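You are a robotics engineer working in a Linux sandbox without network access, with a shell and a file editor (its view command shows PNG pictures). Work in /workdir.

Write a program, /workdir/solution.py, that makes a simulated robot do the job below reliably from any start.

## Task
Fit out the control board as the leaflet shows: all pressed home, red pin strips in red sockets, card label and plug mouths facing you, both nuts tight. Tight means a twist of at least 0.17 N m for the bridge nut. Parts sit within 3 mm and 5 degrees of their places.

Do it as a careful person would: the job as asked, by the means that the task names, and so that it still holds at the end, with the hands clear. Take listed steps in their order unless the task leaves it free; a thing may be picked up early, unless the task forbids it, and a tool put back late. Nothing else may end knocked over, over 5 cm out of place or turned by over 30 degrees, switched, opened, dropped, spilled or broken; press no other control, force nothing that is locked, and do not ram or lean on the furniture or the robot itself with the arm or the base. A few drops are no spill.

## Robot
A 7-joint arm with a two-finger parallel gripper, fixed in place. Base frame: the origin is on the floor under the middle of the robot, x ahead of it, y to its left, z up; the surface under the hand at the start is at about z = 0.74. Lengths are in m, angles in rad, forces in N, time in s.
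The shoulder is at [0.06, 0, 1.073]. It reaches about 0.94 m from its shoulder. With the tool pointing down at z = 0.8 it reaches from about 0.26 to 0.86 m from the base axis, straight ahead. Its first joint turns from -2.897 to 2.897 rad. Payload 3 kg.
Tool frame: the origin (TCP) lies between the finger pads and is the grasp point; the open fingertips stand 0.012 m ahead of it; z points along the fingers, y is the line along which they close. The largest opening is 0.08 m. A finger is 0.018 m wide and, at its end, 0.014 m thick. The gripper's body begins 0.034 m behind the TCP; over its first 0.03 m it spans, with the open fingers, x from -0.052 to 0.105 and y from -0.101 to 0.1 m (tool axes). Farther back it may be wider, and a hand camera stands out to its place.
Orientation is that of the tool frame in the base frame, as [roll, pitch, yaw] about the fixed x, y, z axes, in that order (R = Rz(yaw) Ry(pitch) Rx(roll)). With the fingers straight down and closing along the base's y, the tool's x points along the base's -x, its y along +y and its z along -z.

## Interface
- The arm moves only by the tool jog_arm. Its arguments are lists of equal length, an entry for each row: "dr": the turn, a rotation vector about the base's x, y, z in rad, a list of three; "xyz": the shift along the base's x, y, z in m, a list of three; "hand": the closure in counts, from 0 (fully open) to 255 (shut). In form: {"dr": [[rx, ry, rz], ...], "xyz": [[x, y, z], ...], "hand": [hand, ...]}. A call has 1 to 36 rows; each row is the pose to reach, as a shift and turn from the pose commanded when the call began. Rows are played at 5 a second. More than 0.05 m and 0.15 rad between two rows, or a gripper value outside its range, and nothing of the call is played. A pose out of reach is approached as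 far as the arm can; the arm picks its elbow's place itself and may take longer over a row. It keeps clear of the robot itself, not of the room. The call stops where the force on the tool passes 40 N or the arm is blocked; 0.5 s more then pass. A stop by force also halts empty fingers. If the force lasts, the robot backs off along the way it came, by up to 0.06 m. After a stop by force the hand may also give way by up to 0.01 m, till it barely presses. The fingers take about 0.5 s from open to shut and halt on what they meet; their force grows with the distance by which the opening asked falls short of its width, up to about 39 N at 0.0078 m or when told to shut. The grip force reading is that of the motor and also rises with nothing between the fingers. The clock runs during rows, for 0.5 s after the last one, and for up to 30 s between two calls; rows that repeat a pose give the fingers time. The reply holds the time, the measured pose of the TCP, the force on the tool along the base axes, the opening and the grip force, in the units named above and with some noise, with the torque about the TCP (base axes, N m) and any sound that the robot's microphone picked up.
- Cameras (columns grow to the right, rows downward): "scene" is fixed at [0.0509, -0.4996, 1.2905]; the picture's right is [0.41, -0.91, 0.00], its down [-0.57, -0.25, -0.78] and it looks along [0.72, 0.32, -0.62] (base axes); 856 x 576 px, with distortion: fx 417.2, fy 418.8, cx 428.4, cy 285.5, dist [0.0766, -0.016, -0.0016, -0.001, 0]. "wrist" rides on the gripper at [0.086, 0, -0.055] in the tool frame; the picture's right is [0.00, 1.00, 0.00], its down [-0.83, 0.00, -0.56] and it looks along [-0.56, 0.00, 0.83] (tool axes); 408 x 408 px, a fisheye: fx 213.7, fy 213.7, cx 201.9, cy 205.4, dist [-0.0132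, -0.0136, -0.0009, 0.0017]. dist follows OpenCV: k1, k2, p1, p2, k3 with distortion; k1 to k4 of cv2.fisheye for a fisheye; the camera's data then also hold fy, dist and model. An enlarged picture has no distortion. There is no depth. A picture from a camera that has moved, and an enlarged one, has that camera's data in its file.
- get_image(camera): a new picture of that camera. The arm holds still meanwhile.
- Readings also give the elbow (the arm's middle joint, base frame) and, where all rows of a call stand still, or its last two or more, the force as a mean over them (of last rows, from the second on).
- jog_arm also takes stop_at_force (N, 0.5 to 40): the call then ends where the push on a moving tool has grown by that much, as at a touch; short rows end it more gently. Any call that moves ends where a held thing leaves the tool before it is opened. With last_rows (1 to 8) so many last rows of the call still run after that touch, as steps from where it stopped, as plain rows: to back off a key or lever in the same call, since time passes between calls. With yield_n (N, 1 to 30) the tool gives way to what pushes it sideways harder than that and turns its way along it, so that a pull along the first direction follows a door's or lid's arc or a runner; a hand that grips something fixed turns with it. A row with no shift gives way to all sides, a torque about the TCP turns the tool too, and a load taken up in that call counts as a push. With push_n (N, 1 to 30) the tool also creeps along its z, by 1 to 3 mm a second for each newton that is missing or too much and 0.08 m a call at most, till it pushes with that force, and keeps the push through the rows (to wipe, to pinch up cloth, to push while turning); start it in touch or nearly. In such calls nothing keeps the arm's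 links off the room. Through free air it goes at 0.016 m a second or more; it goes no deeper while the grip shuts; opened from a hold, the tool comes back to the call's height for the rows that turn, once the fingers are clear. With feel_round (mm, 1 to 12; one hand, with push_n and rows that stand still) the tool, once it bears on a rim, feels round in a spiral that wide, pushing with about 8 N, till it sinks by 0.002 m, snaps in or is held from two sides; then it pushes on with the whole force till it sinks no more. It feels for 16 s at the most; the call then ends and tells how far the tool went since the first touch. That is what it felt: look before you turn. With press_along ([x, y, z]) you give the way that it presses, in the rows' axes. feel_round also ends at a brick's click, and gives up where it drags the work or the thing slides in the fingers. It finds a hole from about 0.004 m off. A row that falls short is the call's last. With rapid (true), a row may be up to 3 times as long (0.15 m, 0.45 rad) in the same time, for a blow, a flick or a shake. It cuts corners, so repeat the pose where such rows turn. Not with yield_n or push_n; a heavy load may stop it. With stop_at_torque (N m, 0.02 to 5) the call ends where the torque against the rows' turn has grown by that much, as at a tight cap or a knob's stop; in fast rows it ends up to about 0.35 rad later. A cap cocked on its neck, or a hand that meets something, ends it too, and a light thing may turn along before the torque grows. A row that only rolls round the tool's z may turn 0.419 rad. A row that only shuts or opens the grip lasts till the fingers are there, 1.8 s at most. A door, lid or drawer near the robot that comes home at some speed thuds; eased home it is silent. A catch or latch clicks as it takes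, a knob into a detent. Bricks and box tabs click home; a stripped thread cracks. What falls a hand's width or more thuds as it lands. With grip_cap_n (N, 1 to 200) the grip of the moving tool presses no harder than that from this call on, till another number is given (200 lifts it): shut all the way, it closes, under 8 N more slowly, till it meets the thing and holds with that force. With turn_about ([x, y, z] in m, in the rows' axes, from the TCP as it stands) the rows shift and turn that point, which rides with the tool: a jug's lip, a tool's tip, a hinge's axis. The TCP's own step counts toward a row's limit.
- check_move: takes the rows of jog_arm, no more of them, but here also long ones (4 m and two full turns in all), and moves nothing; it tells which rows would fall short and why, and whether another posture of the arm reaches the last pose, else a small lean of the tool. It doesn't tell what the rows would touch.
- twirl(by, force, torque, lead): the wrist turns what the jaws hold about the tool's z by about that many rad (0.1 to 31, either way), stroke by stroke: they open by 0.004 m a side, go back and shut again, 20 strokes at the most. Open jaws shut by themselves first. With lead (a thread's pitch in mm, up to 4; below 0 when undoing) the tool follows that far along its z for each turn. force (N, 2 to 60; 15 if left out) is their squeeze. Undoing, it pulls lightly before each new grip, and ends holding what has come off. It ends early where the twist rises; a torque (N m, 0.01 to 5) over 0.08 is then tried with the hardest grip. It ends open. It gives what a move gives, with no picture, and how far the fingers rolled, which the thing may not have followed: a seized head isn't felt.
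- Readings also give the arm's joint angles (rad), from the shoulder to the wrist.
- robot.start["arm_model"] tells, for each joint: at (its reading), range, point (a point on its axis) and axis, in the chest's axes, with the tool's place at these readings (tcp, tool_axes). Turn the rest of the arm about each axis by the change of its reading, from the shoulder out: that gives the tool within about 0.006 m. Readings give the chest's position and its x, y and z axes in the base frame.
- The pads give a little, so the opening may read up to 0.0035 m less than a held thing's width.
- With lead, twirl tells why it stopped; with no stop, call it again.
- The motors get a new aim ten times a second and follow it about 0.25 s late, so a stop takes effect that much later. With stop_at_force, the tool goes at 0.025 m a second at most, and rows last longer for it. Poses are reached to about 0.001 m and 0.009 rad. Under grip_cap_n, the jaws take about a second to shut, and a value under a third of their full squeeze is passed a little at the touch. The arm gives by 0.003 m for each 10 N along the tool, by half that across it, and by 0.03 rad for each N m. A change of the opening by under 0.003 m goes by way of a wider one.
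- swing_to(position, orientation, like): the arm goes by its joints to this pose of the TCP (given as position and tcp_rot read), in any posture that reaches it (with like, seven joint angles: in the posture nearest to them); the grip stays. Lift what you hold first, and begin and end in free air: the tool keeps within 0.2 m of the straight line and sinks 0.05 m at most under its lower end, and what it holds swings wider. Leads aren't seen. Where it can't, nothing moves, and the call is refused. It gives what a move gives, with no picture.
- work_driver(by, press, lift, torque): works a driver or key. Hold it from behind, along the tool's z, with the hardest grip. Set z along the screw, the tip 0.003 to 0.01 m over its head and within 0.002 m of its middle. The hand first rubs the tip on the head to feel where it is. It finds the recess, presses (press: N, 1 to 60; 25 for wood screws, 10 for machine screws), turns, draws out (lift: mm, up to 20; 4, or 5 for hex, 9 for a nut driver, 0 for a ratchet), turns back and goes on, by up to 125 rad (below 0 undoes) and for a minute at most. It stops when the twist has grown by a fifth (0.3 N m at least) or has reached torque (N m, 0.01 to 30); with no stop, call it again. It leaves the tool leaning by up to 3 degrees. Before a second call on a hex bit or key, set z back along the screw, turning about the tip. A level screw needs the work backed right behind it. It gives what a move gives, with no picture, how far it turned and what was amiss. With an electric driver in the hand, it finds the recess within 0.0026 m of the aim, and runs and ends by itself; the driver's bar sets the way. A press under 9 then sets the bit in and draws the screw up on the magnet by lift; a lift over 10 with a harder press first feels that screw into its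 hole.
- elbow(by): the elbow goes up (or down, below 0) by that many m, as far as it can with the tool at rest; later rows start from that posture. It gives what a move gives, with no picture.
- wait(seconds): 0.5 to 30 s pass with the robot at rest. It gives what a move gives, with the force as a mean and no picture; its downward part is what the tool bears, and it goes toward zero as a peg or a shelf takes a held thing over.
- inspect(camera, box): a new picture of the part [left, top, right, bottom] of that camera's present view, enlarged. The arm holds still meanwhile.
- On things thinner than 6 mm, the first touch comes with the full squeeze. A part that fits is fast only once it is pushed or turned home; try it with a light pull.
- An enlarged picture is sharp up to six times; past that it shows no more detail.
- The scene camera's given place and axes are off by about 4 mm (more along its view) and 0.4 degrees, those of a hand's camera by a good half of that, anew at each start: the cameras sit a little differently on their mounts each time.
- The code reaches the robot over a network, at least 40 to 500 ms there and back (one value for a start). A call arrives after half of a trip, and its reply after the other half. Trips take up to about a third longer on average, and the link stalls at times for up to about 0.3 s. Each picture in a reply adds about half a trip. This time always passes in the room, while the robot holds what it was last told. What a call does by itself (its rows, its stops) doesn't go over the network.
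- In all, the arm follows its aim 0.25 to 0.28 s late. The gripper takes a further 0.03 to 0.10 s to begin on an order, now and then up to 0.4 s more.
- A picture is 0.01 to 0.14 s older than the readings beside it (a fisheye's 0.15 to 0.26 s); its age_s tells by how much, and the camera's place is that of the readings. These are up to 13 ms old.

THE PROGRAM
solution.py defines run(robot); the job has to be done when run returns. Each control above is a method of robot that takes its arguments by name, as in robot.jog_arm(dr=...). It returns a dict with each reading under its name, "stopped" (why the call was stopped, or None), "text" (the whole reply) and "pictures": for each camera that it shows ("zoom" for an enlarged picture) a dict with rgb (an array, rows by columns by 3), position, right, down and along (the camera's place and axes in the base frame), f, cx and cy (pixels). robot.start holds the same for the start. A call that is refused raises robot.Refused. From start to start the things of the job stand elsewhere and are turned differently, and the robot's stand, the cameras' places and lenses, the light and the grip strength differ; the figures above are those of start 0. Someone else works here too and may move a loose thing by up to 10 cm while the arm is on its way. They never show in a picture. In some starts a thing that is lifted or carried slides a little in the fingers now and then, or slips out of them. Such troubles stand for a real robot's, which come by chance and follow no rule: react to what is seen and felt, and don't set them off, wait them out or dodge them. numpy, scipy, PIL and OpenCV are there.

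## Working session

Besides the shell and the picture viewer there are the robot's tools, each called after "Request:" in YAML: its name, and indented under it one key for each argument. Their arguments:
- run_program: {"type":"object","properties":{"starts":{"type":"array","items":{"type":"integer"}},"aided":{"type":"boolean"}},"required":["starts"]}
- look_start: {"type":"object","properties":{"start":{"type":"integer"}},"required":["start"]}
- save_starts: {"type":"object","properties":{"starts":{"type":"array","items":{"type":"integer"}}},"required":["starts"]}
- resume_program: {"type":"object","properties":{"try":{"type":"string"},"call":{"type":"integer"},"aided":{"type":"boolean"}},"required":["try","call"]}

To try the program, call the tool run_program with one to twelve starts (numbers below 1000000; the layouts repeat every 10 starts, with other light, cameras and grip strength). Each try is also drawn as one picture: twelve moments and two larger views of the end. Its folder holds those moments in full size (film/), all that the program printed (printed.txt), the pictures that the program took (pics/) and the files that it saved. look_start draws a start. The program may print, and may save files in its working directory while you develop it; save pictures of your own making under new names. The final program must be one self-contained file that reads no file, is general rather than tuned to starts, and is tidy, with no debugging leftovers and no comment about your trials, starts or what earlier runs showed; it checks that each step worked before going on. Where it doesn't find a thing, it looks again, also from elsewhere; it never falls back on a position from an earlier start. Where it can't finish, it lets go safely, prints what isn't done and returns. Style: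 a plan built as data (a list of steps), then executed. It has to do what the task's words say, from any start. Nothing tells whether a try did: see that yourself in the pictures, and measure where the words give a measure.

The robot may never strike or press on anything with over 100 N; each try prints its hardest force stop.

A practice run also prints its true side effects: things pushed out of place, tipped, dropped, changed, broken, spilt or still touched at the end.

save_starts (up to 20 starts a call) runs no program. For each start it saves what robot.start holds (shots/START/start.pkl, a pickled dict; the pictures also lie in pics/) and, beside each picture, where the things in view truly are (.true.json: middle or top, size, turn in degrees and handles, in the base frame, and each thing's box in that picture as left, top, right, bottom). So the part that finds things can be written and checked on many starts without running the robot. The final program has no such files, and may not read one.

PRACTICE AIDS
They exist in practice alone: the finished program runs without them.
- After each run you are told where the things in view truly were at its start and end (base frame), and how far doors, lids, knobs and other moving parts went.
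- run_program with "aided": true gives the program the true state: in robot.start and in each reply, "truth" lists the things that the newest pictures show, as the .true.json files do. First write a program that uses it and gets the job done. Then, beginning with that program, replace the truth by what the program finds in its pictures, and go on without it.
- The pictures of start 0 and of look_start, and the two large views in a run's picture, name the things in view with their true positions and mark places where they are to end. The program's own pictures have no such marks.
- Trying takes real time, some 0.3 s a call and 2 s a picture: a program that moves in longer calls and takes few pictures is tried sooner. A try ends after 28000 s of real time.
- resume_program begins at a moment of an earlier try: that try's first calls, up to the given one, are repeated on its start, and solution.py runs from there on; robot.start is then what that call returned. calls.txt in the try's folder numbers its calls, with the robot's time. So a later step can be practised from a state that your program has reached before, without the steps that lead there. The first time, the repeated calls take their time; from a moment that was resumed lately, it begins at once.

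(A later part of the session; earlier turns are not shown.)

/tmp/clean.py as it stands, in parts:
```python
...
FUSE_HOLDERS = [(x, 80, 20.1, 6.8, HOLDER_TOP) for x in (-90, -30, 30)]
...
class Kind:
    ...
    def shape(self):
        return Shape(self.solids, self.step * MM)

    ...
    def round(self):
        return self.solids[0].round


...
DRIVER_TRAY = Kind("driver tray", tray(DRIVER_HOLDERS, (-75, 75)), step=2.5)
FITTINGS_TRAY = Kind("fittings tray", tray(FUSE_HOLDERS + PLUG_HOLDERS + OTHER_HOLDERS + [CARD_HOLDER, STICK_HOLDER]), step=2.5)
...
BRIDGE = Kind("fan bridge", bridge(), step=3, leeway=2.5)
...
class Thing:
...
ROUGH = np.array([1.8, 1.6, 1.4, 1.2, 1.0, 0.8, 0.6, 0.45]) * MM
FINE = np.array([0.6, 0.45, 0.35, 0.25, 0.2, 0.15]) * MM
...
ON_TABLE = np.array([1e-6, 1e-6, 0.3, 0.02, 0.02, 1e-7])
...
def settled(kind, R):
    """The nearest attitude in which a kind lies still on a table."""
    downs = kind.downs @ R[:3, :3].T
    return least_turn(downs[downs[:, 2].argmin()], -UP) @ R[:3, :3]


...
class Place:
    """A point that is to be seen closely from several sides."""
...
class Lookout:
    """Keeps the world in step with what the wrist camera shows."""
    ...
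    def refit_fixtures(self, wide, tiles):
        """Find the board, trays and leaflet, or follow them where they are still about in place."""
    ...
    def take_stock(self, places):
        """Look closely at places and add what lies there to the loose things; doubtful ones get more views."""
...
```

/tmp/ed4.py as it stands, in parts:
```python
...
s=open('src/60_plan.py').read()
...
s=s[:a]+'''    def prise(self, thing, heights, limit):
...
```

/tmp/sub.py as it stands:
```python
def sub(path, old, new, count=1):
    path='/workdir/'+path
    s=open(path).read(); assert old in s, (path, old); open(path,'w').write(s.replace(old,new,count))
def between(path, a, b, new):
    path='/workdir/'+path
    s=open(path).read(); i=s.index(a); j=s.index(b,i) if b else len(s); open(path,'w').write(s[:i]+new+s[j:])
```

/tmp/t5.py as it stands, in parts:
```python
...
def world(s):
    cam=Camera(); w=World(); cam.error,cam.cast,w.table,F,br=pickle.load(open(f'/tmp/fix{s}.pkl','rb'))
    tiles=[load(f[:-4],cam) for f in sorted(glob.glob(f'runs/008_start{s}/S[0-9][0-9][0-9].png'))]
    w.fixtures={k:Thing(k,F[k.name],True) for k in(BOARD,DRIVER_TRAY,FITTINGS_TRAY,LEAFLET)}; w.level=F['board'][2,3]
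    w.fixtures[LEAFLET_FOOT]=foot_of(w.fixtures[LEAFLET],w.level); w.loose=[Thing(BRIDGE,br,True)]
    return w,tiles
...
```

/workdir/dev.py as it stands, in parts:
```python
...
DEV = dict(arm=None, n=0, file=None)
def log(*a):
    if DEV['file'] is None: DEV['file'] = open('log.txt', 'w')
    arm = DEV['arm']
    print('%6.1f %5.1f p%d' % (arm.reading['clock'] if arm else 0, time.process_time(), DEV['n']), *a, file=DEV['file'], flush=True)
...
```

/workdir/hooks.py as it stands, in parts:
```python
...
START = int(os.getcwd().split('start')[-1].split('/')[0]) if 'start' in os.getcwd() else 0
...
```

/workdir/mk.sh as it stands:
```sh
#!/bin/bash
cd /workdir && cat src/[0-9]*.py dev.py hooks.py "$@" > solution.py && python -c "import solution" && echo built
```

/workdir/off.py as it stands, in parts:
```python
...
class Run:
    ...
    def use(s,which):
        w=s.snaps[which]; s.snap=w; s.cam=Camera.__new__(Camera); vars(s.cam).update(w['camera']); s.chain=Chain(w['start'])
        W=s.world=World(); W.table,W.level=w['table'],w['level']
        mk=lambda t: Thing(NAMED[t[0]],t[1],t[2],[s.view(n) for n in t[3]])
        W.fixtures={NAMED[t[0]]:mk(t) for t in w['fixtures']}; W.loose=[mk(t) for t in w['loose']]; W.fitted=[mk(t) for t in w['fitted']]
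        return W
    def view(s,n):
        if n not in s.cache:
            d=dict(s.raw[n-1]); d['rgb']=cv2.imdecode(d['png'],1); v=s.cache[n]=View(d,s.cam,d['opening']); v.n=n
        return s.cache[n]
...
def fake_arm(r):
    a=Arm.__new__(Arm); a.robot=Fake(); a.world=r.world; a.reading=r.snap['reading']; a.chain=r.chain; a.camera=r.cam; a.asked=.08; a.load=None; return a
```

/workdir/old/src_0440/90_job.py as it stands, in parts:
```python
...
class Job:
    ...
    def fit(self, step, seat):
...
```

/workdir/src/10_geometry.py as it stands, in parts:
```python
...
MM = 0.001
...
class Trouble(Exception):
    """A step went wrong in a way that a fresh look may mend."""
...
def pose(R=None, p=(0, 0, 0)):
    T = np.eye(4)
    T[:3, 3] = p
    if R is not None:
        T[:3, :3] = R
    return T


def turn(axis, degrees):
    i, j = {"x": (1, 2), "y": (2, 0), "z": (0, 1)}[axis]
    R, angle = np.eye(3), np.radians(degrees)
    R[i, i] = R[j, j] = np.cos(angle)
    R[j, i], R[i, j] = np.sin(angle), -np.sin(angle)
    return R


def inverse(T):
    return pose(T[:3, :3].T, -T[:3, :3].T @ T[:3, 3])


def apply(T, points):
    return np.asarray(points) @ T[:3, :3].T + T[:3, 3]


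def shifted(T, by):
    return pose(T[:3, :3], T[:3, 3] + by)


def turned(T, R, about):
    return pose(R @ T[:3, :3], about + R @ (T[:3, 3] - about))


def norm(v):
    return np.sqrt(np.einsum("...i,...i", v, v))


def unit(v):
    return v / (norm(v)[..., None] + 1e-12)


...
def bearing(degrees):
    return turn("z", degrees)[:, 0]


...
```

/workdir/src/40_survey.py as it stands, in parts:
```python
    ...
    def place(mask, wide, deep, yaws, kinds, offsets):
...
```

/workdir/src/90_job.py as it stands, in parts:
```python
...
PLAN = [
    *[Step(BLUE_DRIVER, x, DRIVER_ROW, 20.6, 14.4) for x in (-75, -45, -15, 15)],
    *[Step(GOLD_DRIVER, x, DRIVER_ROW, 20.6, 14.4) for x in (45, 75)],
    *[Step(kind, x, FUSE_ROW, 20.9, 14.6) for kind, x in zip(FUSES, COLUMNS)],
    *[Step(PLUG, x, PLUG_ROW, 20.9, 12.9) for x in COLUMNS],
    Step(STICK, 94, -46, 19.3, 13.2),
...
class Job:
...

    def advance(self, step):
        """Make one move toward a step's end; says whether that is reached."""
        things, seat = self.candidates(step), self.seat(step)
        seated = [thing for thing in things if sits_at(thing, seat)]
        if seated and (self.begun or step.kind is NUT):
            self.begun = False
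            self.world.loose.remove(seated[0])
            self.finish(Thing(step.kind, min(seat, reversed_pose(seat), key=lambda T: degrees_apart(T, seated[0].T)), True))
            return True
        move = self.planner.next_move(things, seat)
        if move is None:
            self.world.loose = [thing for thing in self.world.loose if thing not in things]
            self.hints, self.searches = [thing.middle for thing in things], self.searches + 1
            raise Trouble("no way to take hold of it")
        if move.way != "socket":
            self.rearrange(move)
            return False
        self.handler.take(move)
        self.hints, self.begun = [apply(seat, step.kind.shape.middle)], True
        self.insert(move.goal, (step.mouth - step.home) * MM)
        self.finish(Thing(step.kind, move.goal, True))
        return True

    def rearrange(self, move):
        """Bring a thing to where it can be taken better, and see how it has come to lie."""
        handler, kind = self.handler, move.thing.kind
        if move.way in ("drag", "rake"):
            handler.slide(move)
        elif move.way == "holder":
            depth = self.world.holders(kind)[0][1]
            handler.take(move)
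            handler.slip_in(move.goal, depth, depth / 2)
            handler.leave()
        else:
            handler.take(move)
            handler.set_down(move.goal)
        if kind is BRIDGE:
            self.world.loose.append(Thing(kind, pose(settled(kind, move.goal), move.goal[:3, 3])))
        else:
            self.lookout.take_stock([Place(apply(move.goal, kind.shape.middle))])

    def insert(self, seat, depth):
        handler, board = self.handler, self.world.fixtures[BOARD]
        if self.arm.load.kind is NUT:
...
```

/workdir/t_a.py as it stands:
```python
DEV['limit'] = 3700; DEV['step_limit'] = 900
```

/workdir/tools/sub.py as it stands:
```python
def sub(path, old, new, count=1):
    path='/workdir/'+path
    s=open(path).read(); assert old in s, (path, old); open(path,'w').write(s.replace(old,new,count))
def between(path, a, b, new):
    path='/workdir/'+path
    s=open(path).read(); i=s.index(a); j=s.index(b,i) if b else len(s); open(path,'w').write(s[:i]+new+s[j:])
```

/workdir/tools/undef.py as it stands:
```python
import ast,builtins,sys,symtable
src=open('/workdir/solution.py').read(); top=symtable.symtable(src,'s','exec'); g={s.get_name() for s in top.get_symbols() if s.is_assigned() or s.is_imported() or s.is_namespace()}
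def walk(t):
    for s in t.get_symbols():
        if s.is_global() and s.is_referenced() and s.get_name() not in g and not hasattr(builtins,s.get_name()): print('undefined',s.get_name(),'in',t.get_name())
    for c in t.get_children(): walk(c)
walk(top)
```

```bash
cd /workdir; python - <<'EOF'
import sys; sys.path.insert(0,'/tmp')
from sub import *
sub('src/90_job.py', '''        if kind is BRIDGE:
            self.world.loose.append(Thing(kind, pose(settled(kind, move.goal), move.goal[:3, 3])))
        else:
            self.lookout.take_stock([Place(apply(move.goal, kind.shape.middle))])
''', '''        if kind is BRIDGE:
            self.world.loose.append(Thing(kind, pose(settled(kind, move.goal), move.goal[:3, 3])))
        else:
            self.lookout.take_stock([Place(apply(move.goal, kind.shape.middle))])
        if move.way == "holder" and not any(thing.kind is kind and thing.tilt < 45 for thing in self.world.loose):
            raise Trouble("it doesn't stand in the holder")
''')
EOF
cat > /tmp/refit.py <<'EOF'
import sys; sys.path.insert(0,'/workdir')
from off import *
import re
rng=np.random.default_rng(0)
for name in sys.argv[1:]:
    r=Run(name); log_=open(r.dir+'/log.txt').read()
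    firsts=[int(x) for x in re.findall(r'swept (\d+)',log_)]
    for first in firsts[1:2]:
        k=max(i for i,s in enumerate(r.snaps) if s['tag']=='move' and max([0]+[n for t in s['loose'] for n in t[3]])<first) if False else 0
        W=r.use(0); vs=[r.view(n) for n in range(first,first+24)]
        wide=[v for v in vs if v.rgb.shape[0]==560]; tiles=[v for v in vs if v.rgb.shape[0]!=560]
        a=fake_arm(r); a.world=W; L=Lookout(a); L.calibrated=True
        base={k:W.fixtures[k].T.copy() for k in (FITTINGS_TRAY,DRIVER_TRAY)}
        for mm in (0,2,3,4,6,6):
            for k,T in base.items():
                W.place(k, shifted(turned(T,turn('z',rng.choice([-1,1])*mm*0.2),T[:3,3]), mm*MM*bearing(rng.uniform(0,360))),True)
            L.refit_fixtures(wide,tiles); out=[]
            for k,T in base.items():
                F=fit(k.shape,W.fixtures[k].T,tiles,FINE[:3],ON_TABLE)
                P=np.array([[-0.09,0.08,0],[0.03,0.08,0]]); out.append(np.round(norm(apply(F,P)-apply(T,P)).max()*1000,1))
            print(name,first,mm,out,flush=True)
EOF
grep -c swept runs/037_start*/log.txt; timeout 500 python /tmp/refit.py 037_start121 037_start122 037_start127 037_start126
```

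```text
runs/037_start121/log.txt:1
runs/037_start122/log.txt:4
runs/037_start123/log.txt:3
runs/037_start124/log.txt:2
runs/037_start126/log.txt:2
runs/037_start127/log.txt:2
runs/037_start128/log.txt:2
runs/037_start129/log.txt:1
037_start122 99 0 [np.float64(1.2), np.float64(5.6)]
037_start122 99 2 [np.float64(1.0), np.float64(5.6)]
037_start122 99 3 [np.float64(1.4), np.float64(5.6)]
037_start122 99 4 [np.float64(1.4), np.float64(5.6)]
037_start122 99 6 [np.float64(1.4), np.float64(5.6)]
037_start122 99 6 [np.float64(1.4), np.float64(5.6)]
037_start127 178 0 [np.float64(1.1), np.float64(0.6)]
037_start127 178 2 [np.float64(1.0), np.float64(0.6)]
037_start127 178 3 [np.float64(1.1), np.float64(0.6)]
037_start127 178 4 [np.float64(1.1), np.float64(0.6)]
037_start127 178 6 [np.float64(1.1), np.float64(0.6)]
037_start127 178 6 [np.float64(1.1), np.float64(0.6)]Traceback (most recent call last):
  File "/tmp/refit.py", line 17, in <module>
    L.refit_fixtures(wide,tiles); out=[]
    ~~~~~~~~~~~~~~~~^^^^^^^^^^^^
  File "/workdir/src/55_look.py", line 138, in refit_fixtures
    self.examine(world.fixtures[BOARD])
    ~~~~~~~~~~~~^^^^^^^^^^^^^^^^^^^^^^^
  File "/workdir/dev.py", line 75, in new
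    pre = dict(load=DEV['arm'].load and DEV['arm'].load.T.copy(), T=DEV['arm'].T)
                    ^^^^^^^^^^^^^^^
AttributeError: 'NoneType' object has no attribute 'load'
```

```bash
cd /workdir; cat > /tmp/refit2.py <<'EOF'
import sys; sys.path.insert(0,'/workdir')
from off import *
import re
np.set_printoptions(suppress=True)
for name in sys.argv[1:]:
    r=Run(name); log_=open(r.dir+'/log.txt').read()
    firsts=[int(x) for x in re.findall(r'swept (\d+)',log_)]
    W=r.use(0); k=FITTINGS_TRAY; T=W.fixtures[k].T; P=np.array([-0.03,0.08,0]); out=[]
    for first in firsts[:3]:
        vs=[r.view(n) for n in range(first,first+24)]; tiles=[v for v in vs if v.rgb.shape[0]!=560]
        F=fit(k.shape,fit(k.shape,T,tiles,ROUGH,ON_TABLE),tiles,FINE[:3],ON_TABLE); out.append(np.round((apply(F,P)-apply(T,P))[:2]*1000,1))
    held=[]
    for i,s in enumerate(r.snaps):
        for t in s['loose']:
            if 'fuse' in t[0] and t[1][2,2]>0.9:
                TT=next(f[1] for f in s['fixtures'] if f[0]==k.name); L=apply(inverse(TT),t[1][:3,3])*1000
                h=min(FUSE_HOLDERS,key=lambda h:abs(h[0]-L[0])); held.append(np.round(TT[:2,:2]@(L[:2]-h[:2]),1))
    print(name,'tiles-first',*out,'| fuse-holder',*held,flush=True)
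EOF
timeout 550 python /tmp/refit2.py 037_start121 037_start122 037_start123 037_start124 037_start126 037_start127 037_start128 037_start129 036_start110 036_start115
```

```text
037_start121 tiles-first [-0.4 -0.5] | fuse-holder [ -8.5 480.2] [-78.1 554.4] [ -7.2 480.5]
037_start122 tiles-first [-0.5 -0.1] [-0.7  1. ] [0.  0.9] | fuse-holder [ -7.5 482.1] [ -7.7 483. ] [ -7.7 482.3]
037_start123 tiles-first [-0.2 -0.4] [-0.1  0.2] [-0.5 -0.4] | fuse-holder [-0.7  2. ] [-1.1 -0.2] [-0.2  0.1]
037_start124 tiles-first [-0.6  0.1] [-0.8 -0.1] | fuse-holder [ -5.7 480.7] [ -5.6 480.1] [ -5.7 479.9]
037_start126 tiles-first [-0.4  0.2] [-0.9  0.7] | fuse-holder [-1.2 -1.1] [-1.4  0.6] [-0.6 -0.1]
037_start127 tiles-first [-0.5  0. ] [-0.8  0.5] | fuse-holder [ 0.7 -0.9] [ -6.  479.3] [-0.  -0.2]
037_start128 tiles-first [-0.2 -1.4] [-0.2 -0.1] | fuse-holder [  2.1 476.4] [  2.7 476.8] [  2.7 476.8] [  1.6 477.4] [  0.9 478.1]
037_start129 tiles-first [-0.5 -0.1] | fuse-holder [-40.5 477.2] [-24.5 551.3] [-40.9 477.5]
036_start110 tiles-first [-0.4 -0.2] | fuse-holder [-0.1  0.7] [-0.8  0.1] [1.1 0.7]
036_start115 tiles-first [-0.1 -0.4] | fuse-holder [-0.2 -0.6] [ 0.4 -0.3] [-0.1 -0.1]
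```

```bash
cd /workdir; python - <<'EOF'
import sys; sys.path.insert(0,'/tmp')
from sub import *
sub('src/90_job.py', '''            raise Trouble("it doesn't stand in the holder")
''', '''            self.forget(kind)
            raise Trouble("it doesn't stand in the holder")
''')
sub('src/90_job.py', '''            self.world.loose = [thing for thing in self.world.loose if thing not in things]
            self.hints, self.searches = [thing.middle for thing in things], self.searches + 1
''', '''            self.forget(step.kind)
            self.searches += 1
''')
sub('src/90_job.py', '''    def advance(self, step):
''', '''    def forget(self, kind):
        """Leave it to the next survey to find the loose things of a kind afresh."""
        self.hints = [thing.middle for thing in self.world.loose if thing.kind is kind]
        self.world.loose = [thing for thing in self.world.loose if thing.kind is not kind]

    def advance(self, step):
''')
EOF
cat > t_tray.py <<'EOF'
DEV['limit'] = 1000; DEV['step_limit'] = 900
PLAN[:] = [PLAN[7]]
_rearrange = Job.rearrange
def rearrange(self, move):
    if move.way == 'holder' and not DEV.get('shifted'):
        DEV['shifted'] = True
        off = (3 + START % 4) * MM * unit(move.goal[:3, 1] * [1, 1, 0]) * (1 if START % 8 < 4 else -1) + 2 * MM * unit(move.goal[:3, 0])
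        for k in (FITTINGS_TRAY, DRIVER_TRAY): self.world.fixtures[k].T = shifted(self.world.fixtures[k].T, off)
        move.goal = shifted(move.goal, off); log('SHIFTED', np.round(off * 1000, 1))
    return _rearrange(self, move)
Job.rearrange = rearrange
EOF
./mk.sh t_a.py; python /tmp/undef.py; timeout 280 python mock.py 2>&1 | tail -3; ./mk.sh t_tray.py
```

```text
built
The board is fitted out.
203 MB 2188 s 25 cpu 146 pics
built
```

Request:
run_program:
  starts: [130,131,132,133,134,135,136,137]
  aided: true

```text
start 130: the program ran to its end; ended at 547 s after 335 calls; force stops 0; side effects: none; picture: runs/040_start130/film.png
truly, at the start (base frame, m): control board middle [0.656, 0.012, 0.77], turned -86.0 degrees; fan bridge middle [0.581, 0.283, 0.761], turned -90.0 degrees; blue stepper driver middle [0.41, 0.199, 0.751], turned -41.0 degrees; blue stepper driver middle [0.881, 0.336, 0.751], turned 78.0 degrees; blue stepper driver middle [0.473, 0.019, 0.751], turned 152.0 degrees; blue stepper driver middle [0.634, 0.207, 0.755], turned 162.0 degrees; gold stepper driver middle [0.433, 0.237, 0.751], turned 89.0 degrees; gold stepper driver middle [0.865, 0.287, 0.751], turned -120.0 degrees; red fuse middle [0.48, -0.031, 0.742], turned 152.0 degrees; blue fuse middle [0.734, -0.468, 0.742], turned -102.0 degrees; yellow fuse middle [0.723, -0.147, 0.742], turned 52.0 degrees; terminal plug middle [0.549, -0.486, 0.751], turned 134.0 degrees; terminal plug middle [0.851, -0.255, 0.751], turned 130.0 degrees; terminal plug middle [0.556, -0.205, 0.755], turned 89.0 degrees; plug-in relay middle [0.441, -0.206, 0.755], turned 69.0 degrees; radio module middle [0.523, 0.099, 0.748], turned -159.0 degrees
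truly, at the end (base frame, m): control board middle [0.656, 0.012, 0.77], turned -86.0 degrees; fan bridge middle [0.581, 0.283, 0.761], turned -90.0 degrees; blue stepper driver middle [0.41, 0.199, 0.751], turned -41.0 degrees; blue stepper driver middle [0.881, 0.336, 0.751], turned 78.0 degrees; blue stepper driver middle [0.473, 0.019, 0.751], turned 152.0 degrees; blue stepper driver middle [0.634, 0.207, 0.755], turned 162.0 degrees; gold stepper driver middle [0.433, 0.237, 0.751], turned 89.0 degrees; gold stepper driver middle [0.865, 0.287, 0.751], turned -120.0 degrees; red fuse middle [0.48, -0.031, 0.742], turned 152.0 degrees; blue fuse middle [0.648, 0.068, 0.764], turned 94.0 degrees; yellow fuse middle [0.723, -0.147, 0.742], turned 52.0 degrees; terminal plug middle [0.549, -0.486, 0.751], turned 134.0 degrees; terminal plug middle [0.851, -0.255, 0.751], turned 130.0 degrees; terminal plug middle [0.555, -0.205, 0.755], turned 90.0 degrees; plug-in relay middle [0.441, -0.206, 0.755], turned 69.0 degrees; radio module middle [0.523, 0.099, 0.748], turned -159.0 degrees
blue fuse: it doesn't stand in the holder
The board is fitted out.
403 MB 546 s 35 cpu 128 pics

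start 131: the program ran to its end; ended at 578 s after 353 calls; force stops 0; side effects: none; picture: runs/040_start131/film.png
truly, at the start (base frame, m): control board middle [0.646, 0.061, 0.77], turned -92.0 degrees; fan bridge middle [0.581, 0.333, 0.761], turned -90.0 degrees; blue stepper driver middle [0.829, 0.296, 0.751], turned 89.0 degrees; blue stepper driver middle [0.768, -0.011, 0.751], turned -17.0 degrees; blue stepper driver middle [0.531, 0.112, 0.751], turned -144.0 degrees; blue stepper driver middle [0.395, 0.245, 0.751], turned 150.0 degrees; gold stepper driver middle [0.754, 0.471, 0.751], turned -13.0 degrees; gold stepper driver middle [0.507, 0.424, 0.75], turned -161.0 degrees; red fuse middle [0.476, -0.273, 0.742], turned -118.0 degrees; blue fuse middle [0.708, -0.241, 0.746], turned -67.0 degrees; yellow fuse middle [0.542, -0.14, 0.746], turned 93.0 degrees; terminal plug middle [0.472, 0.083, 0.751], turned -174.0 degrees; terminal plug middle [0.479, -0.008, 0.751], turned 103.0 degrees; terminal plug middle [0.77, -0.074, 0.751], turned 33.0 degrees; plug-in relay middle [0.79, -0.309, 0.755], turned -64.0 degrees; radio module middle [0.732, -0.42, 0.748], turned -138.0 degrees
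truly, at the end (base frame, m): control board middle [0.646, 0.061, 0.77], turned -92.0 degrees; fan bridge middle [0.577, 0.333, 0.761], turned -89.0 degrees; blue stepper driver middle [0.829, 0.296, 0.751], turned 89.0 degrees; blue stepper driver middle [0.768, -0.011, 0.751], turned -17.0 degrees; blue stepper driver middle [0.531, 0.112, 0.751], turned -144.0 degrees; blue stepper driver middle [0.395, 0.245, 0.751], turned 150.0 degrees; gold stepper driver middle [0.507, 0.424, 0.75], turned -161.0 degrees; red fuse middle [0.476, -0.273, 0.742], turned -118.0 degrees; blue fuse middle [0.644, 0.117, 0.764], turned 88.0 degrees; yellow fuse middle [0.541, -0.14, 0.746], turned 93.0 degrees; terminal plug middle [0.472, 0.083, 0.751], turned -174.0 degrees; terminal plug middle [0.479, -0.008, 0.751], turned 103.0 degrees; terminal plug middle [0.77, -0.074, 0.751], turned 33.0 degrees; plug-in relay middle [0.79, -0.309, 0.755], turned -64.0 degrees; radio module middle [0.732, -0.42, 0.748], turned -138.0 degrees; memory card middle [0.581, -0.267, 0.76], turned -90.0 degrees
blue fuse: it doesn't stand in the holder
The board is fitted out.
401 MB 578 s 36 cpu 132 pics

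start 132: the program ran to its end; ended at 486 s after 265 calls; force stops 0; side effects: none; picture: runs/040_start132/film.png
truly, at the start (base frame, m): control board middle [0.648, 0.103, 0.77], turned -95.0 degrees; fan bridge middle [0.5, 0.123, 0.747], turned 84.0 degrees; blue stepper driver middle [0.736, 0.571, 0.751], turned 19.0 degrees; blue stepper driver middle [0.634, 0.527, 0.751], turned 41.0 degrees; blue stepper driver middle [0.736, 0.528, 0.747], turned 179.0 degrees; blue stepper driver middle [0.754, 0.358, 0.755], turned -133.0 degrees; gold stepper driver middle [0.473, 0.296, 0.751], turned 103.0 degrees; gold stepper driver middle [0.667, 0.432, 0.755], turned 131.0 degrees; red fuse middle [0.401, -0.138, 0.742], turned 145.0 degrees; blue fuse middle [0.771, -0.029, 0.742], turned -139.0 degrees; yellow fuse middle [0.553, -0.283, 0.746], turned 146.0 degrees; terminal plug middle [0.674, -0.127, 0.755], turned 44.0 degrees; terminal plug middle [0.82, -0.204, 0.751], turned 180.0 degrees; terminal plug middle [0.776, 0.038, 0.751], turned 35.0 degrees; plug-in relay middle [0.638, -0.38, 0.755], turned -113.0 degrees; radio module middle [0.543, -0.145, 0.752], turned 117.0 degrees
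truly, at the end (base frame, m): control board middle [0.648, 0.103, 0.77], turned -95.0 degrees; fan bridge middle [0.5, 0.123, 0.747], turned 84.0 degrees; blue stepper driver middle [0.736, 0.571, 0.751], turned 19.0 degrees; blue stepper driver middle [0.634, 0.527, 0.751], turned 41.0 degrees; blue stepper driver middle [0.736, 0.528, 0.747], turned 179.0 degrees; blue stepper driver middle [0.753, 0.358, 0.755], turned -133.0 degrees; gold stepper driver middle [0.473, 0.296, 0.751], turned 103.0 degrees; gold stepper driver middle [0.667, 0.433, 0.755], turned 131.0 degrees; red fuse middle [0.401, -0.138, 0.742], turned 145.0 degrees; blue fuse middle [0.649, 0.159, 0.764], turned 85.0 degrees; yellow fuse middle [0.553, -0.283, 0.746], turned 146.0 degrees; terminal plug middle [0.674, -0.127, 0.755], turned 44.0 degrees; terminal plug middle [0.82, -0.204, 0.751], turned 180.0 degrees; terminal plug middle [0.776, 0.038, 0.751], turned 35.0 degrees; plug-in relay middle [0.638, -0.38, 0.755], turned -113.0 degrees; radio module middle [0.543, -0.145, 0.752], turned 117.0 degrees
The board is fitted out.
403 MB 485 s 29 cpu 108 pics

start 133: the program ran to its end; ended at 585 s after 390 calls; force stops 0; side effects: none; picture: runs/040_start133/film.png
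truly, at the start (base frame, m): control board middle [0.669, -0.003, 0.77], turned -86.0 degrees; fan bridge middle [0.518, 0.321, 0.758], turned -28.0 degrees; blue stepper driver middle [0.555, 0.147, 0.751], turned 0.0 degrees; blue stepper driver middle [0.737, 0.301, 0.758], turned -132.0 degrees; blue stepper driver middle [0.784, 0.09, 0.751], turned -14.0 degrees; blue stepper driver middle [0.675, 0.459, 0.751], turned 69.0 degrees; gold stepper driver middle [0.555, -0.01, 0.751], turned -131.0 degrees; gold stepper driver middle [0.558, 0.107, 0.751], turned 117.0 degrees; red fuse middle [0.624, -0.208, 0.746], turned 70.0 degrees; blue fuse middle [0.451, -0.244, 0.742], turned 139.0 degrees; yellow fuse middle [0.822, -0.304, 0.742], turned -47.0 degrees; terminal plug middle [0.768, -0.228, 0.755], turned -75.0 degrees; terminal plug middle [0.504, -0.305, 0.751], turned -27.0 degrees; terminal plug middle [0.622, -0.249, 0.755], turned 33.0 degrees; plug-in relay middle [0.403, -0.327, 0.755], turned -146.0 degrees; radio module middle [0.633, -0.475, 0.748], turned 4.0 degrees
truly, at the end (base frame, m): control board middle [0.669, -0.003, 0.77], turned -86.0 degrees; fan bridge middle [0.518, 0.321, 0.758], turned -28.0 degrees; blue stepper driver middle [0.555, 0.147, 0.751], turned 0.0 degrees; blue stepper driver middle [0.737, 0.301, 0.758], turned -132.0 degrees; blue stepper driver middle [0.784, 0.09, 0.751], turned -14.0 degrees; blue stepper driver middle [0.675, 0.459, 0.751], turned 69.0 degrees; gold stepper driver middle [0.555, -0.01, 0.751], turned -131.0 degrees; gold stepper driver middle [0.558, 0.107, 0.751], turned 117.0 degrees; red fuse middle [0.623, -0.208, 0.746], turned 70.0 degrees; blue fuse middle [0.661, 0.053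, 0.764], turned -86.0 degrees; yellow fuse middle [0.822, -0.304, 0.742], turned -47.0 degrees; terminal plug middle [0.42, 0.071, 0.751], turned -105.0 degrees; terminal plug middle [0.504, -0.305, 0.751], turned -27.0 degrees; terminal plug middle [0.622, -0.249, 0.755], turned 33.0 degrees; plug-in relay middle [0.403, -0.327, 0.755], turned -146.0 degrees; radio module middle [0.633, -0.475, 0.748], turned 4.0 degrees
blue fuse: it doesn't stand in the holder
blue fuse: no way to take hold of it
The board is fitted out.
438 MB 585 s 57 cpu 150 pics

start 134: the program ran to its end; ended at 921 s after 543 calls; force stops 0; side effects: none; picture: runs/040_start134/film.png
truly, at the start (base frame, m): control board middle [0.684, 0.05, 0.77], turned -90.0 degrees; fan bridge middle [0.546, 0.304, 0.76], turned -87.0 degrees; blue stepper driver middle [0.735, 0.231, 0.755], turned 53.0 degrees; blue stepper driver middle [0.867, 0.355, 0.751], turned 33.0 degrees; blue stepper driver middle [0.82, 0.323, 0.751], turned -42.0 degrees; blue stepper driver middle [0.703, 0.535, 0.751], turned 61.0 degrees; gold stepper driver middle [0.536, 0.11, 0.751], turned 139.0 degrees; gold stepper driver middle [0.687, 0.296, 0.755], turned -143.0 degrees; red fuse middle [0.731, -0.09, 0.742], turned 96.0 degrees; blue fuse middle [0.505, 0.011, 0.742], turned -122.0 degrees; yellow fuse middle [0.546, -0.055, 0.742], turned -34.0 degrees; terminal plug middle [0.438, -0.015, 0.751], turned 130.0 degrees; terminal plug middle [0.617, -0.143, 0.75], turned -92.0 degrees; terminal plug middle [0.678, -0.144, 0.755], turned -120.0 degrees; plug-in relay middle [0.648, -0.409, 0.748], turned -178.0 degrees; radio module middle [0.478, -0.39, 0.748], turned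 -71.0 degrees
truly, at the end (base frame, m): control board middle [0.684, 0.05, 0.77], turned -90.0 degrees; fan bridge middle [0.546, 0.305, 0.76], turned -86.0 degrees; blue stepper driver middle [0.736, 0.233, 0.755], turned 53.0 degrees; blue stepper driver middle [0.867, 0.355, 0.751], turned 33.0 degrees; blue stepper driver middle [0.82, 0.323, 0.751], turned -42.0 degrees; blue stepper driver middle [0.703, 0.535, 0.751], turned 61.0 degrees; gold stepper driver middle [0.536, 0.11, 0.751], turned 139.0 degrees; gold stepper driver middle [0.687, 0.298, 0.755], turned -142.0 degrees; red fuse middle [0.731, -0.09, 0.742], turned 96.0 degrees; blue fuse middle [0.277, 0.354, 0.742], turned -115.0 degrees; yellow fuse middle [0.546, -0.055, 0.742], turned -34.0 degrees; terminal plug middle [0.438, -0.015, 0.751], turned 130.0 degrees; terminal plug middle [0.617, -0.143, 0.75], turned -92.0 degrees; terminal plug middle [0.678, -0.144, 0.755], turned -120.0 degrees; plug-in relay middle [0.648, -0.409, 0.748], turned -178.0 degrees; radio module middle [0.478, -0.39, 0.748], turned -71.0 degrees
blue fuse: stopped in row 4: the held thing left the tool; the commanded pose is now the measured one
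blue fuse: stopped in row 13: the held thing left the tool; the commanded pose is now the measured one
SKIPPED blue fuse
The board is fitted out.
429 MB 921 s 78 cpu 175 pics

start 135: the program ran to its end; ended at 549 s after 354 calls; force stops 0; side effects: none; picture: runs/040_start135/film.png
truly, at the start (base frame, m): control board middle [0.662, 0.053, 0.77], turned 88.0 degrees; fan bridge middle [0.518, 0.411, 0.759], turned -45.0 degrees; blue stepper driver middle [0.453, 0.206, 0.751], turned -79.0 degrees; blue stepper driver middle [0.809, 0.287, 0.751], turned 172.0 degrees; blue stepper driver middle [0.747, 0.441, 0.755], turned 73.0 degrees; blue stepper driver middle [0.653, 0.398, 0.751], turned -160.0 degrees; gold stepper driver middle [0.784, 0.195, 0.751], turned 125.0 degrees; gold stepper driver middle [0.849, 0.357, 0.751], turned 159.0 degrees; red fuse middle [0.534, 0.032, 0.742], turned 158.0 degrees; blue fuse middle [0.55, -0.384, 0.742], turned -179.0 degrees; yellow fuse middle [0.791, -0.224, 0.742], turned -175.0 degrees; terminal plug middle [0.541, -0.336, 0.755], turned -80.0 degrees; terminal plug middle [0.46, -0.017, 0.751], turned 19.0 degrees; terminal plug middle [0.614, -0.265, 0.755], turned -53.0 degrees; plug-in relay middle [0.511, -0.189, 0.755], turned -29.0 degrees; radio module middle [0.732, -0.327, 0.752], turned -91.0 degrees
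truly, at the end (base frame, m): control board middle [0.662, 0.053, 0.77], turned 88.0 degrees; fan bridge middle [0.518, 0.411, 0.759], turned -45.0 degrees; blue stepper driver middle [0.453, 0.206, 0.751], turned -79.0 degrees; blue stepper driver middle [0.809, 0.287, 0.751], turned 172.0 degrees; blue stepper driver middle [0.747, 0.441, 0.755], turned 73.0 degrees; blue stepper driver middle [0.653, 0.398, 0.751], turned -160.0 degrees; gold stepper driver middle [0.784, 0.195, 0.751], turned 125.0 degrees; gold stepper driver middle [0.849, 0.357, 0.751], turned 159.0 degrees; red fuse middle [0.534, 0.032, 0.742], turned 158.0 degrees; blue fuse middle [0.664, -0.003, 0.764], turned 88.0 degrees; yellow fuse middle [0.791, -0.224, 0.742], turned -175.0 degrees; terminal plug middle [0.538, -0.337, 0.755], turned -80.0 degrees; terminal plug middle [0.46, -0.017, 0.751], turned 19.0 degrees; terminal plug middle [0.612, -0.267, 0.755], turned -53.0 degrees; plug-in relay middle [0.511, -0.189, 0.755], turned -29.0 degrees; radio module middle [0.729, -0.329, 0.752], turned -91.0 degrees
blue fuse: it doesn't stand in the holder
The board is fitted out.
394 MB 549 s 36 cpu 129 pics

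start 136: the program ran to its end; ended at 635 s after 391 calls; force stops 0; side effects: none; picture: runs/040_start136/film.png
truly, at the start (base frame, m): control board middle [0.519, -0.033, 0.77], turned 4.0 degrees; fan bridge middle [0.506, 0.216, 0.754], turned -89.0 degrees; blue stepper driver middle [0.83, 0.312, 0.751], turned 131.0 degrees; blue stepper driver middle [0.742, -0.007, 0.751], turned 14.0 degrees; blue stepper driver middle [0.749, 0.114, 0.751], turned -155.0 degrees; blue stepper driver middle [0.718, 0.166, 0.757], turned -22.0 degrees; gold stepper driver middle [0.594, 0.234, 0.755], turned -134.0 degrees; gold stepper driver middle [0.622, 0.375, 0.755], turned -173.0 degrees; red fuse middle [0.719, 0.051, 0.742], turned 98.0 degrees; blue fuse middle [0.767, -0.245, 0.742], turned -173.0 degrees; yellow fuse middle [0.718, -0.147, 0.742], turned -94.0 degrees; terminal plug middle [0.523, -0.38, 0.755], turned -57.0 degrees; terminal plug middle [0.659, 0.08, 0.751], turned -112.0 degrees; terminal plug middle [0.667, -0.307, 0.755], turned 176.0 degrees; plug-in relay middle [0.64, 0.125, 0.755], turned -41.0 degrees; radio module middle [0.512, -0.235, 0.753], turned 104.0 degrees
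truly, at the end (base frame, m): control board middle [0.519, -0.033, 0.77], turned 4.0 degrees; fan bridge middle [0.506, 0.216, 0.754], turned -89.0 degrees; blue stepper driver middle [0.83, 0.312, 0.751], turned 131.0 degrees; blue stepper driver middle [0.742, -0.007, 0.751], turned 14.0 degrees; blue stepper driver middle [0.749, 0.114, 0.751], turned -155.0 degrees; blue stepper driver middle [0.718, 0.166, 0.757], turned -22.0 degrees; gold stepper driver middle [0.594, 0.234, 0.755], turned -134.0 degrees; gold stepper driver middle [0.622, 0.375, 0.755], turned -173.0 degrees; red fuse middle [0.719, 0.051, 0.742], turned 98.0 degrees; blue fuse middle [0.464, -0.041, 0.764], turned -176.0 degrees; yellow fuse middle [0.718, -0.147, 0.742], turned -94.0 degrees; terminal plug middle [0.522, -0.381, 0.755], turned -57.0 degrees; terminal plug middle [0.659, 0.08, 0.751], turned -112.0 degrees; terminal plug middle [0.666, -0.307, 0.755], turned 176.0 degrees; plug-in relay middle [0.64, 0.125, 0.755], turned -41.0 degrees; radio module middle [0.512, -0.236, 0.752], turned 104.0 degrees
blue fuse: it doesn't stand in the holder
The board is fitted out.
409 MB 634 s 40 cpu 142 pics

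start 137: the program ran to its end; ended at 723 s after 432 calls; force stops 1, the hardest at 40 N; side effects: none; picture: runs/040_start137/film.png
truly, at the start (base frame, m): control board middle [0.578, 0.009, 0.77], turned -166.0 degrees; fan bridge middle [0.543, 0.258, 0.76], turned -61.0 degrees; blue stepper driver middle [0.789, 0.334, 0.751], turned 133.0 degrees; blue stepper driver middle [0.722, 0.472, 0.751], turned 33.0 degrees; blue stepper driver middle [0.747, 0.144, 0.751], turned -115.0 degrees; blue stepper driver middle [0.705, 0.373, 0.755], turned 49.0 degrees; gold stepper driver middle [0.609, 0.393, 0.755], turned 2.0 degrees; gold stepper driver middle [0.786, 0.114, 0.751], turned -87.0 degrees; red fuse middle [0.686, -0.184, 0.746], turned -180.0 degrees; blue fuse middle [0.642, -0.353, 0.746], turned -40.0 degrees; yellow fuse middle [0.627, -0.178, 0.746], turned 69.0 degrees; terminal plug middle [0.69, -0.219, 0.755], turned -59.0 degrees; terminal plug middle [0.766, -0.286, 0.755], turned -118.0 degrees; terminal plug middle [0.664, -0.145, 0.751], turned 156.0 degrees; plug-in relay middle [0.684, -0.494, 0.755], turned -116.0 degrees; radio module middle [0.545, -0.178, 0.752], turned -164.0 degrees
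truly, at the end (base frame, m): control board middle [0.578, 0.009, 0.77], turned -166.0 degrees; fan bridge middle [0.543, 0.258, 0.76], turned -61.0 degrees; blue stepper driver middle [0.789, 0.334, 0.751], turned 133.0 degrees; blue stepper driver middle [0.722, 0.472, 0.751], turned 33.0 degrees; blue stepper driver middle [0.747, 0.144, 0.751], turned -115.0 degrees; blue stepper driver middle [0.705, 0.373, 0.755], turned 49.0 degrees; gold stepper driver middle [0.609, 0.393, 0.755], turned 2.0 degrees; gold stepper driver middle [0.786, 0.114, 0.751], turned -87.0 degrees; red fuse middle [0.674, -0.196, 0.746], turned 180.0 degrees; blue fuse middle [0.632, 0.027, 0.764], turned -166.0 degrees; yellow fuse middle [0.6, -0.182, 0.746], turned 79.0 degrees; terminal plug middle [0.662, -0.232, 0.75], turned -64.0 degrees; terminal plug middle [0.664, -0.145, 0.751], turned 156.0 degrees; plug-in relay middle [0.684, -0.494, 0.755], turned -116.0 degrees; radio module middle [0.541, -0.181, 0.752], turned 165.0 degrees; memory card middle [0.57, -0.312, 0.76], turned -95.0 degrees
blue fuse: the blue fuse isn't where it was
blue fuse: stopped in row 1: the force on the tool passed its limit at 40 N (the readings are from after the stop); the commanded pose is now the measured one
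The board is fitted out.
417 MB 722 s 46 cpu 197 pics
```

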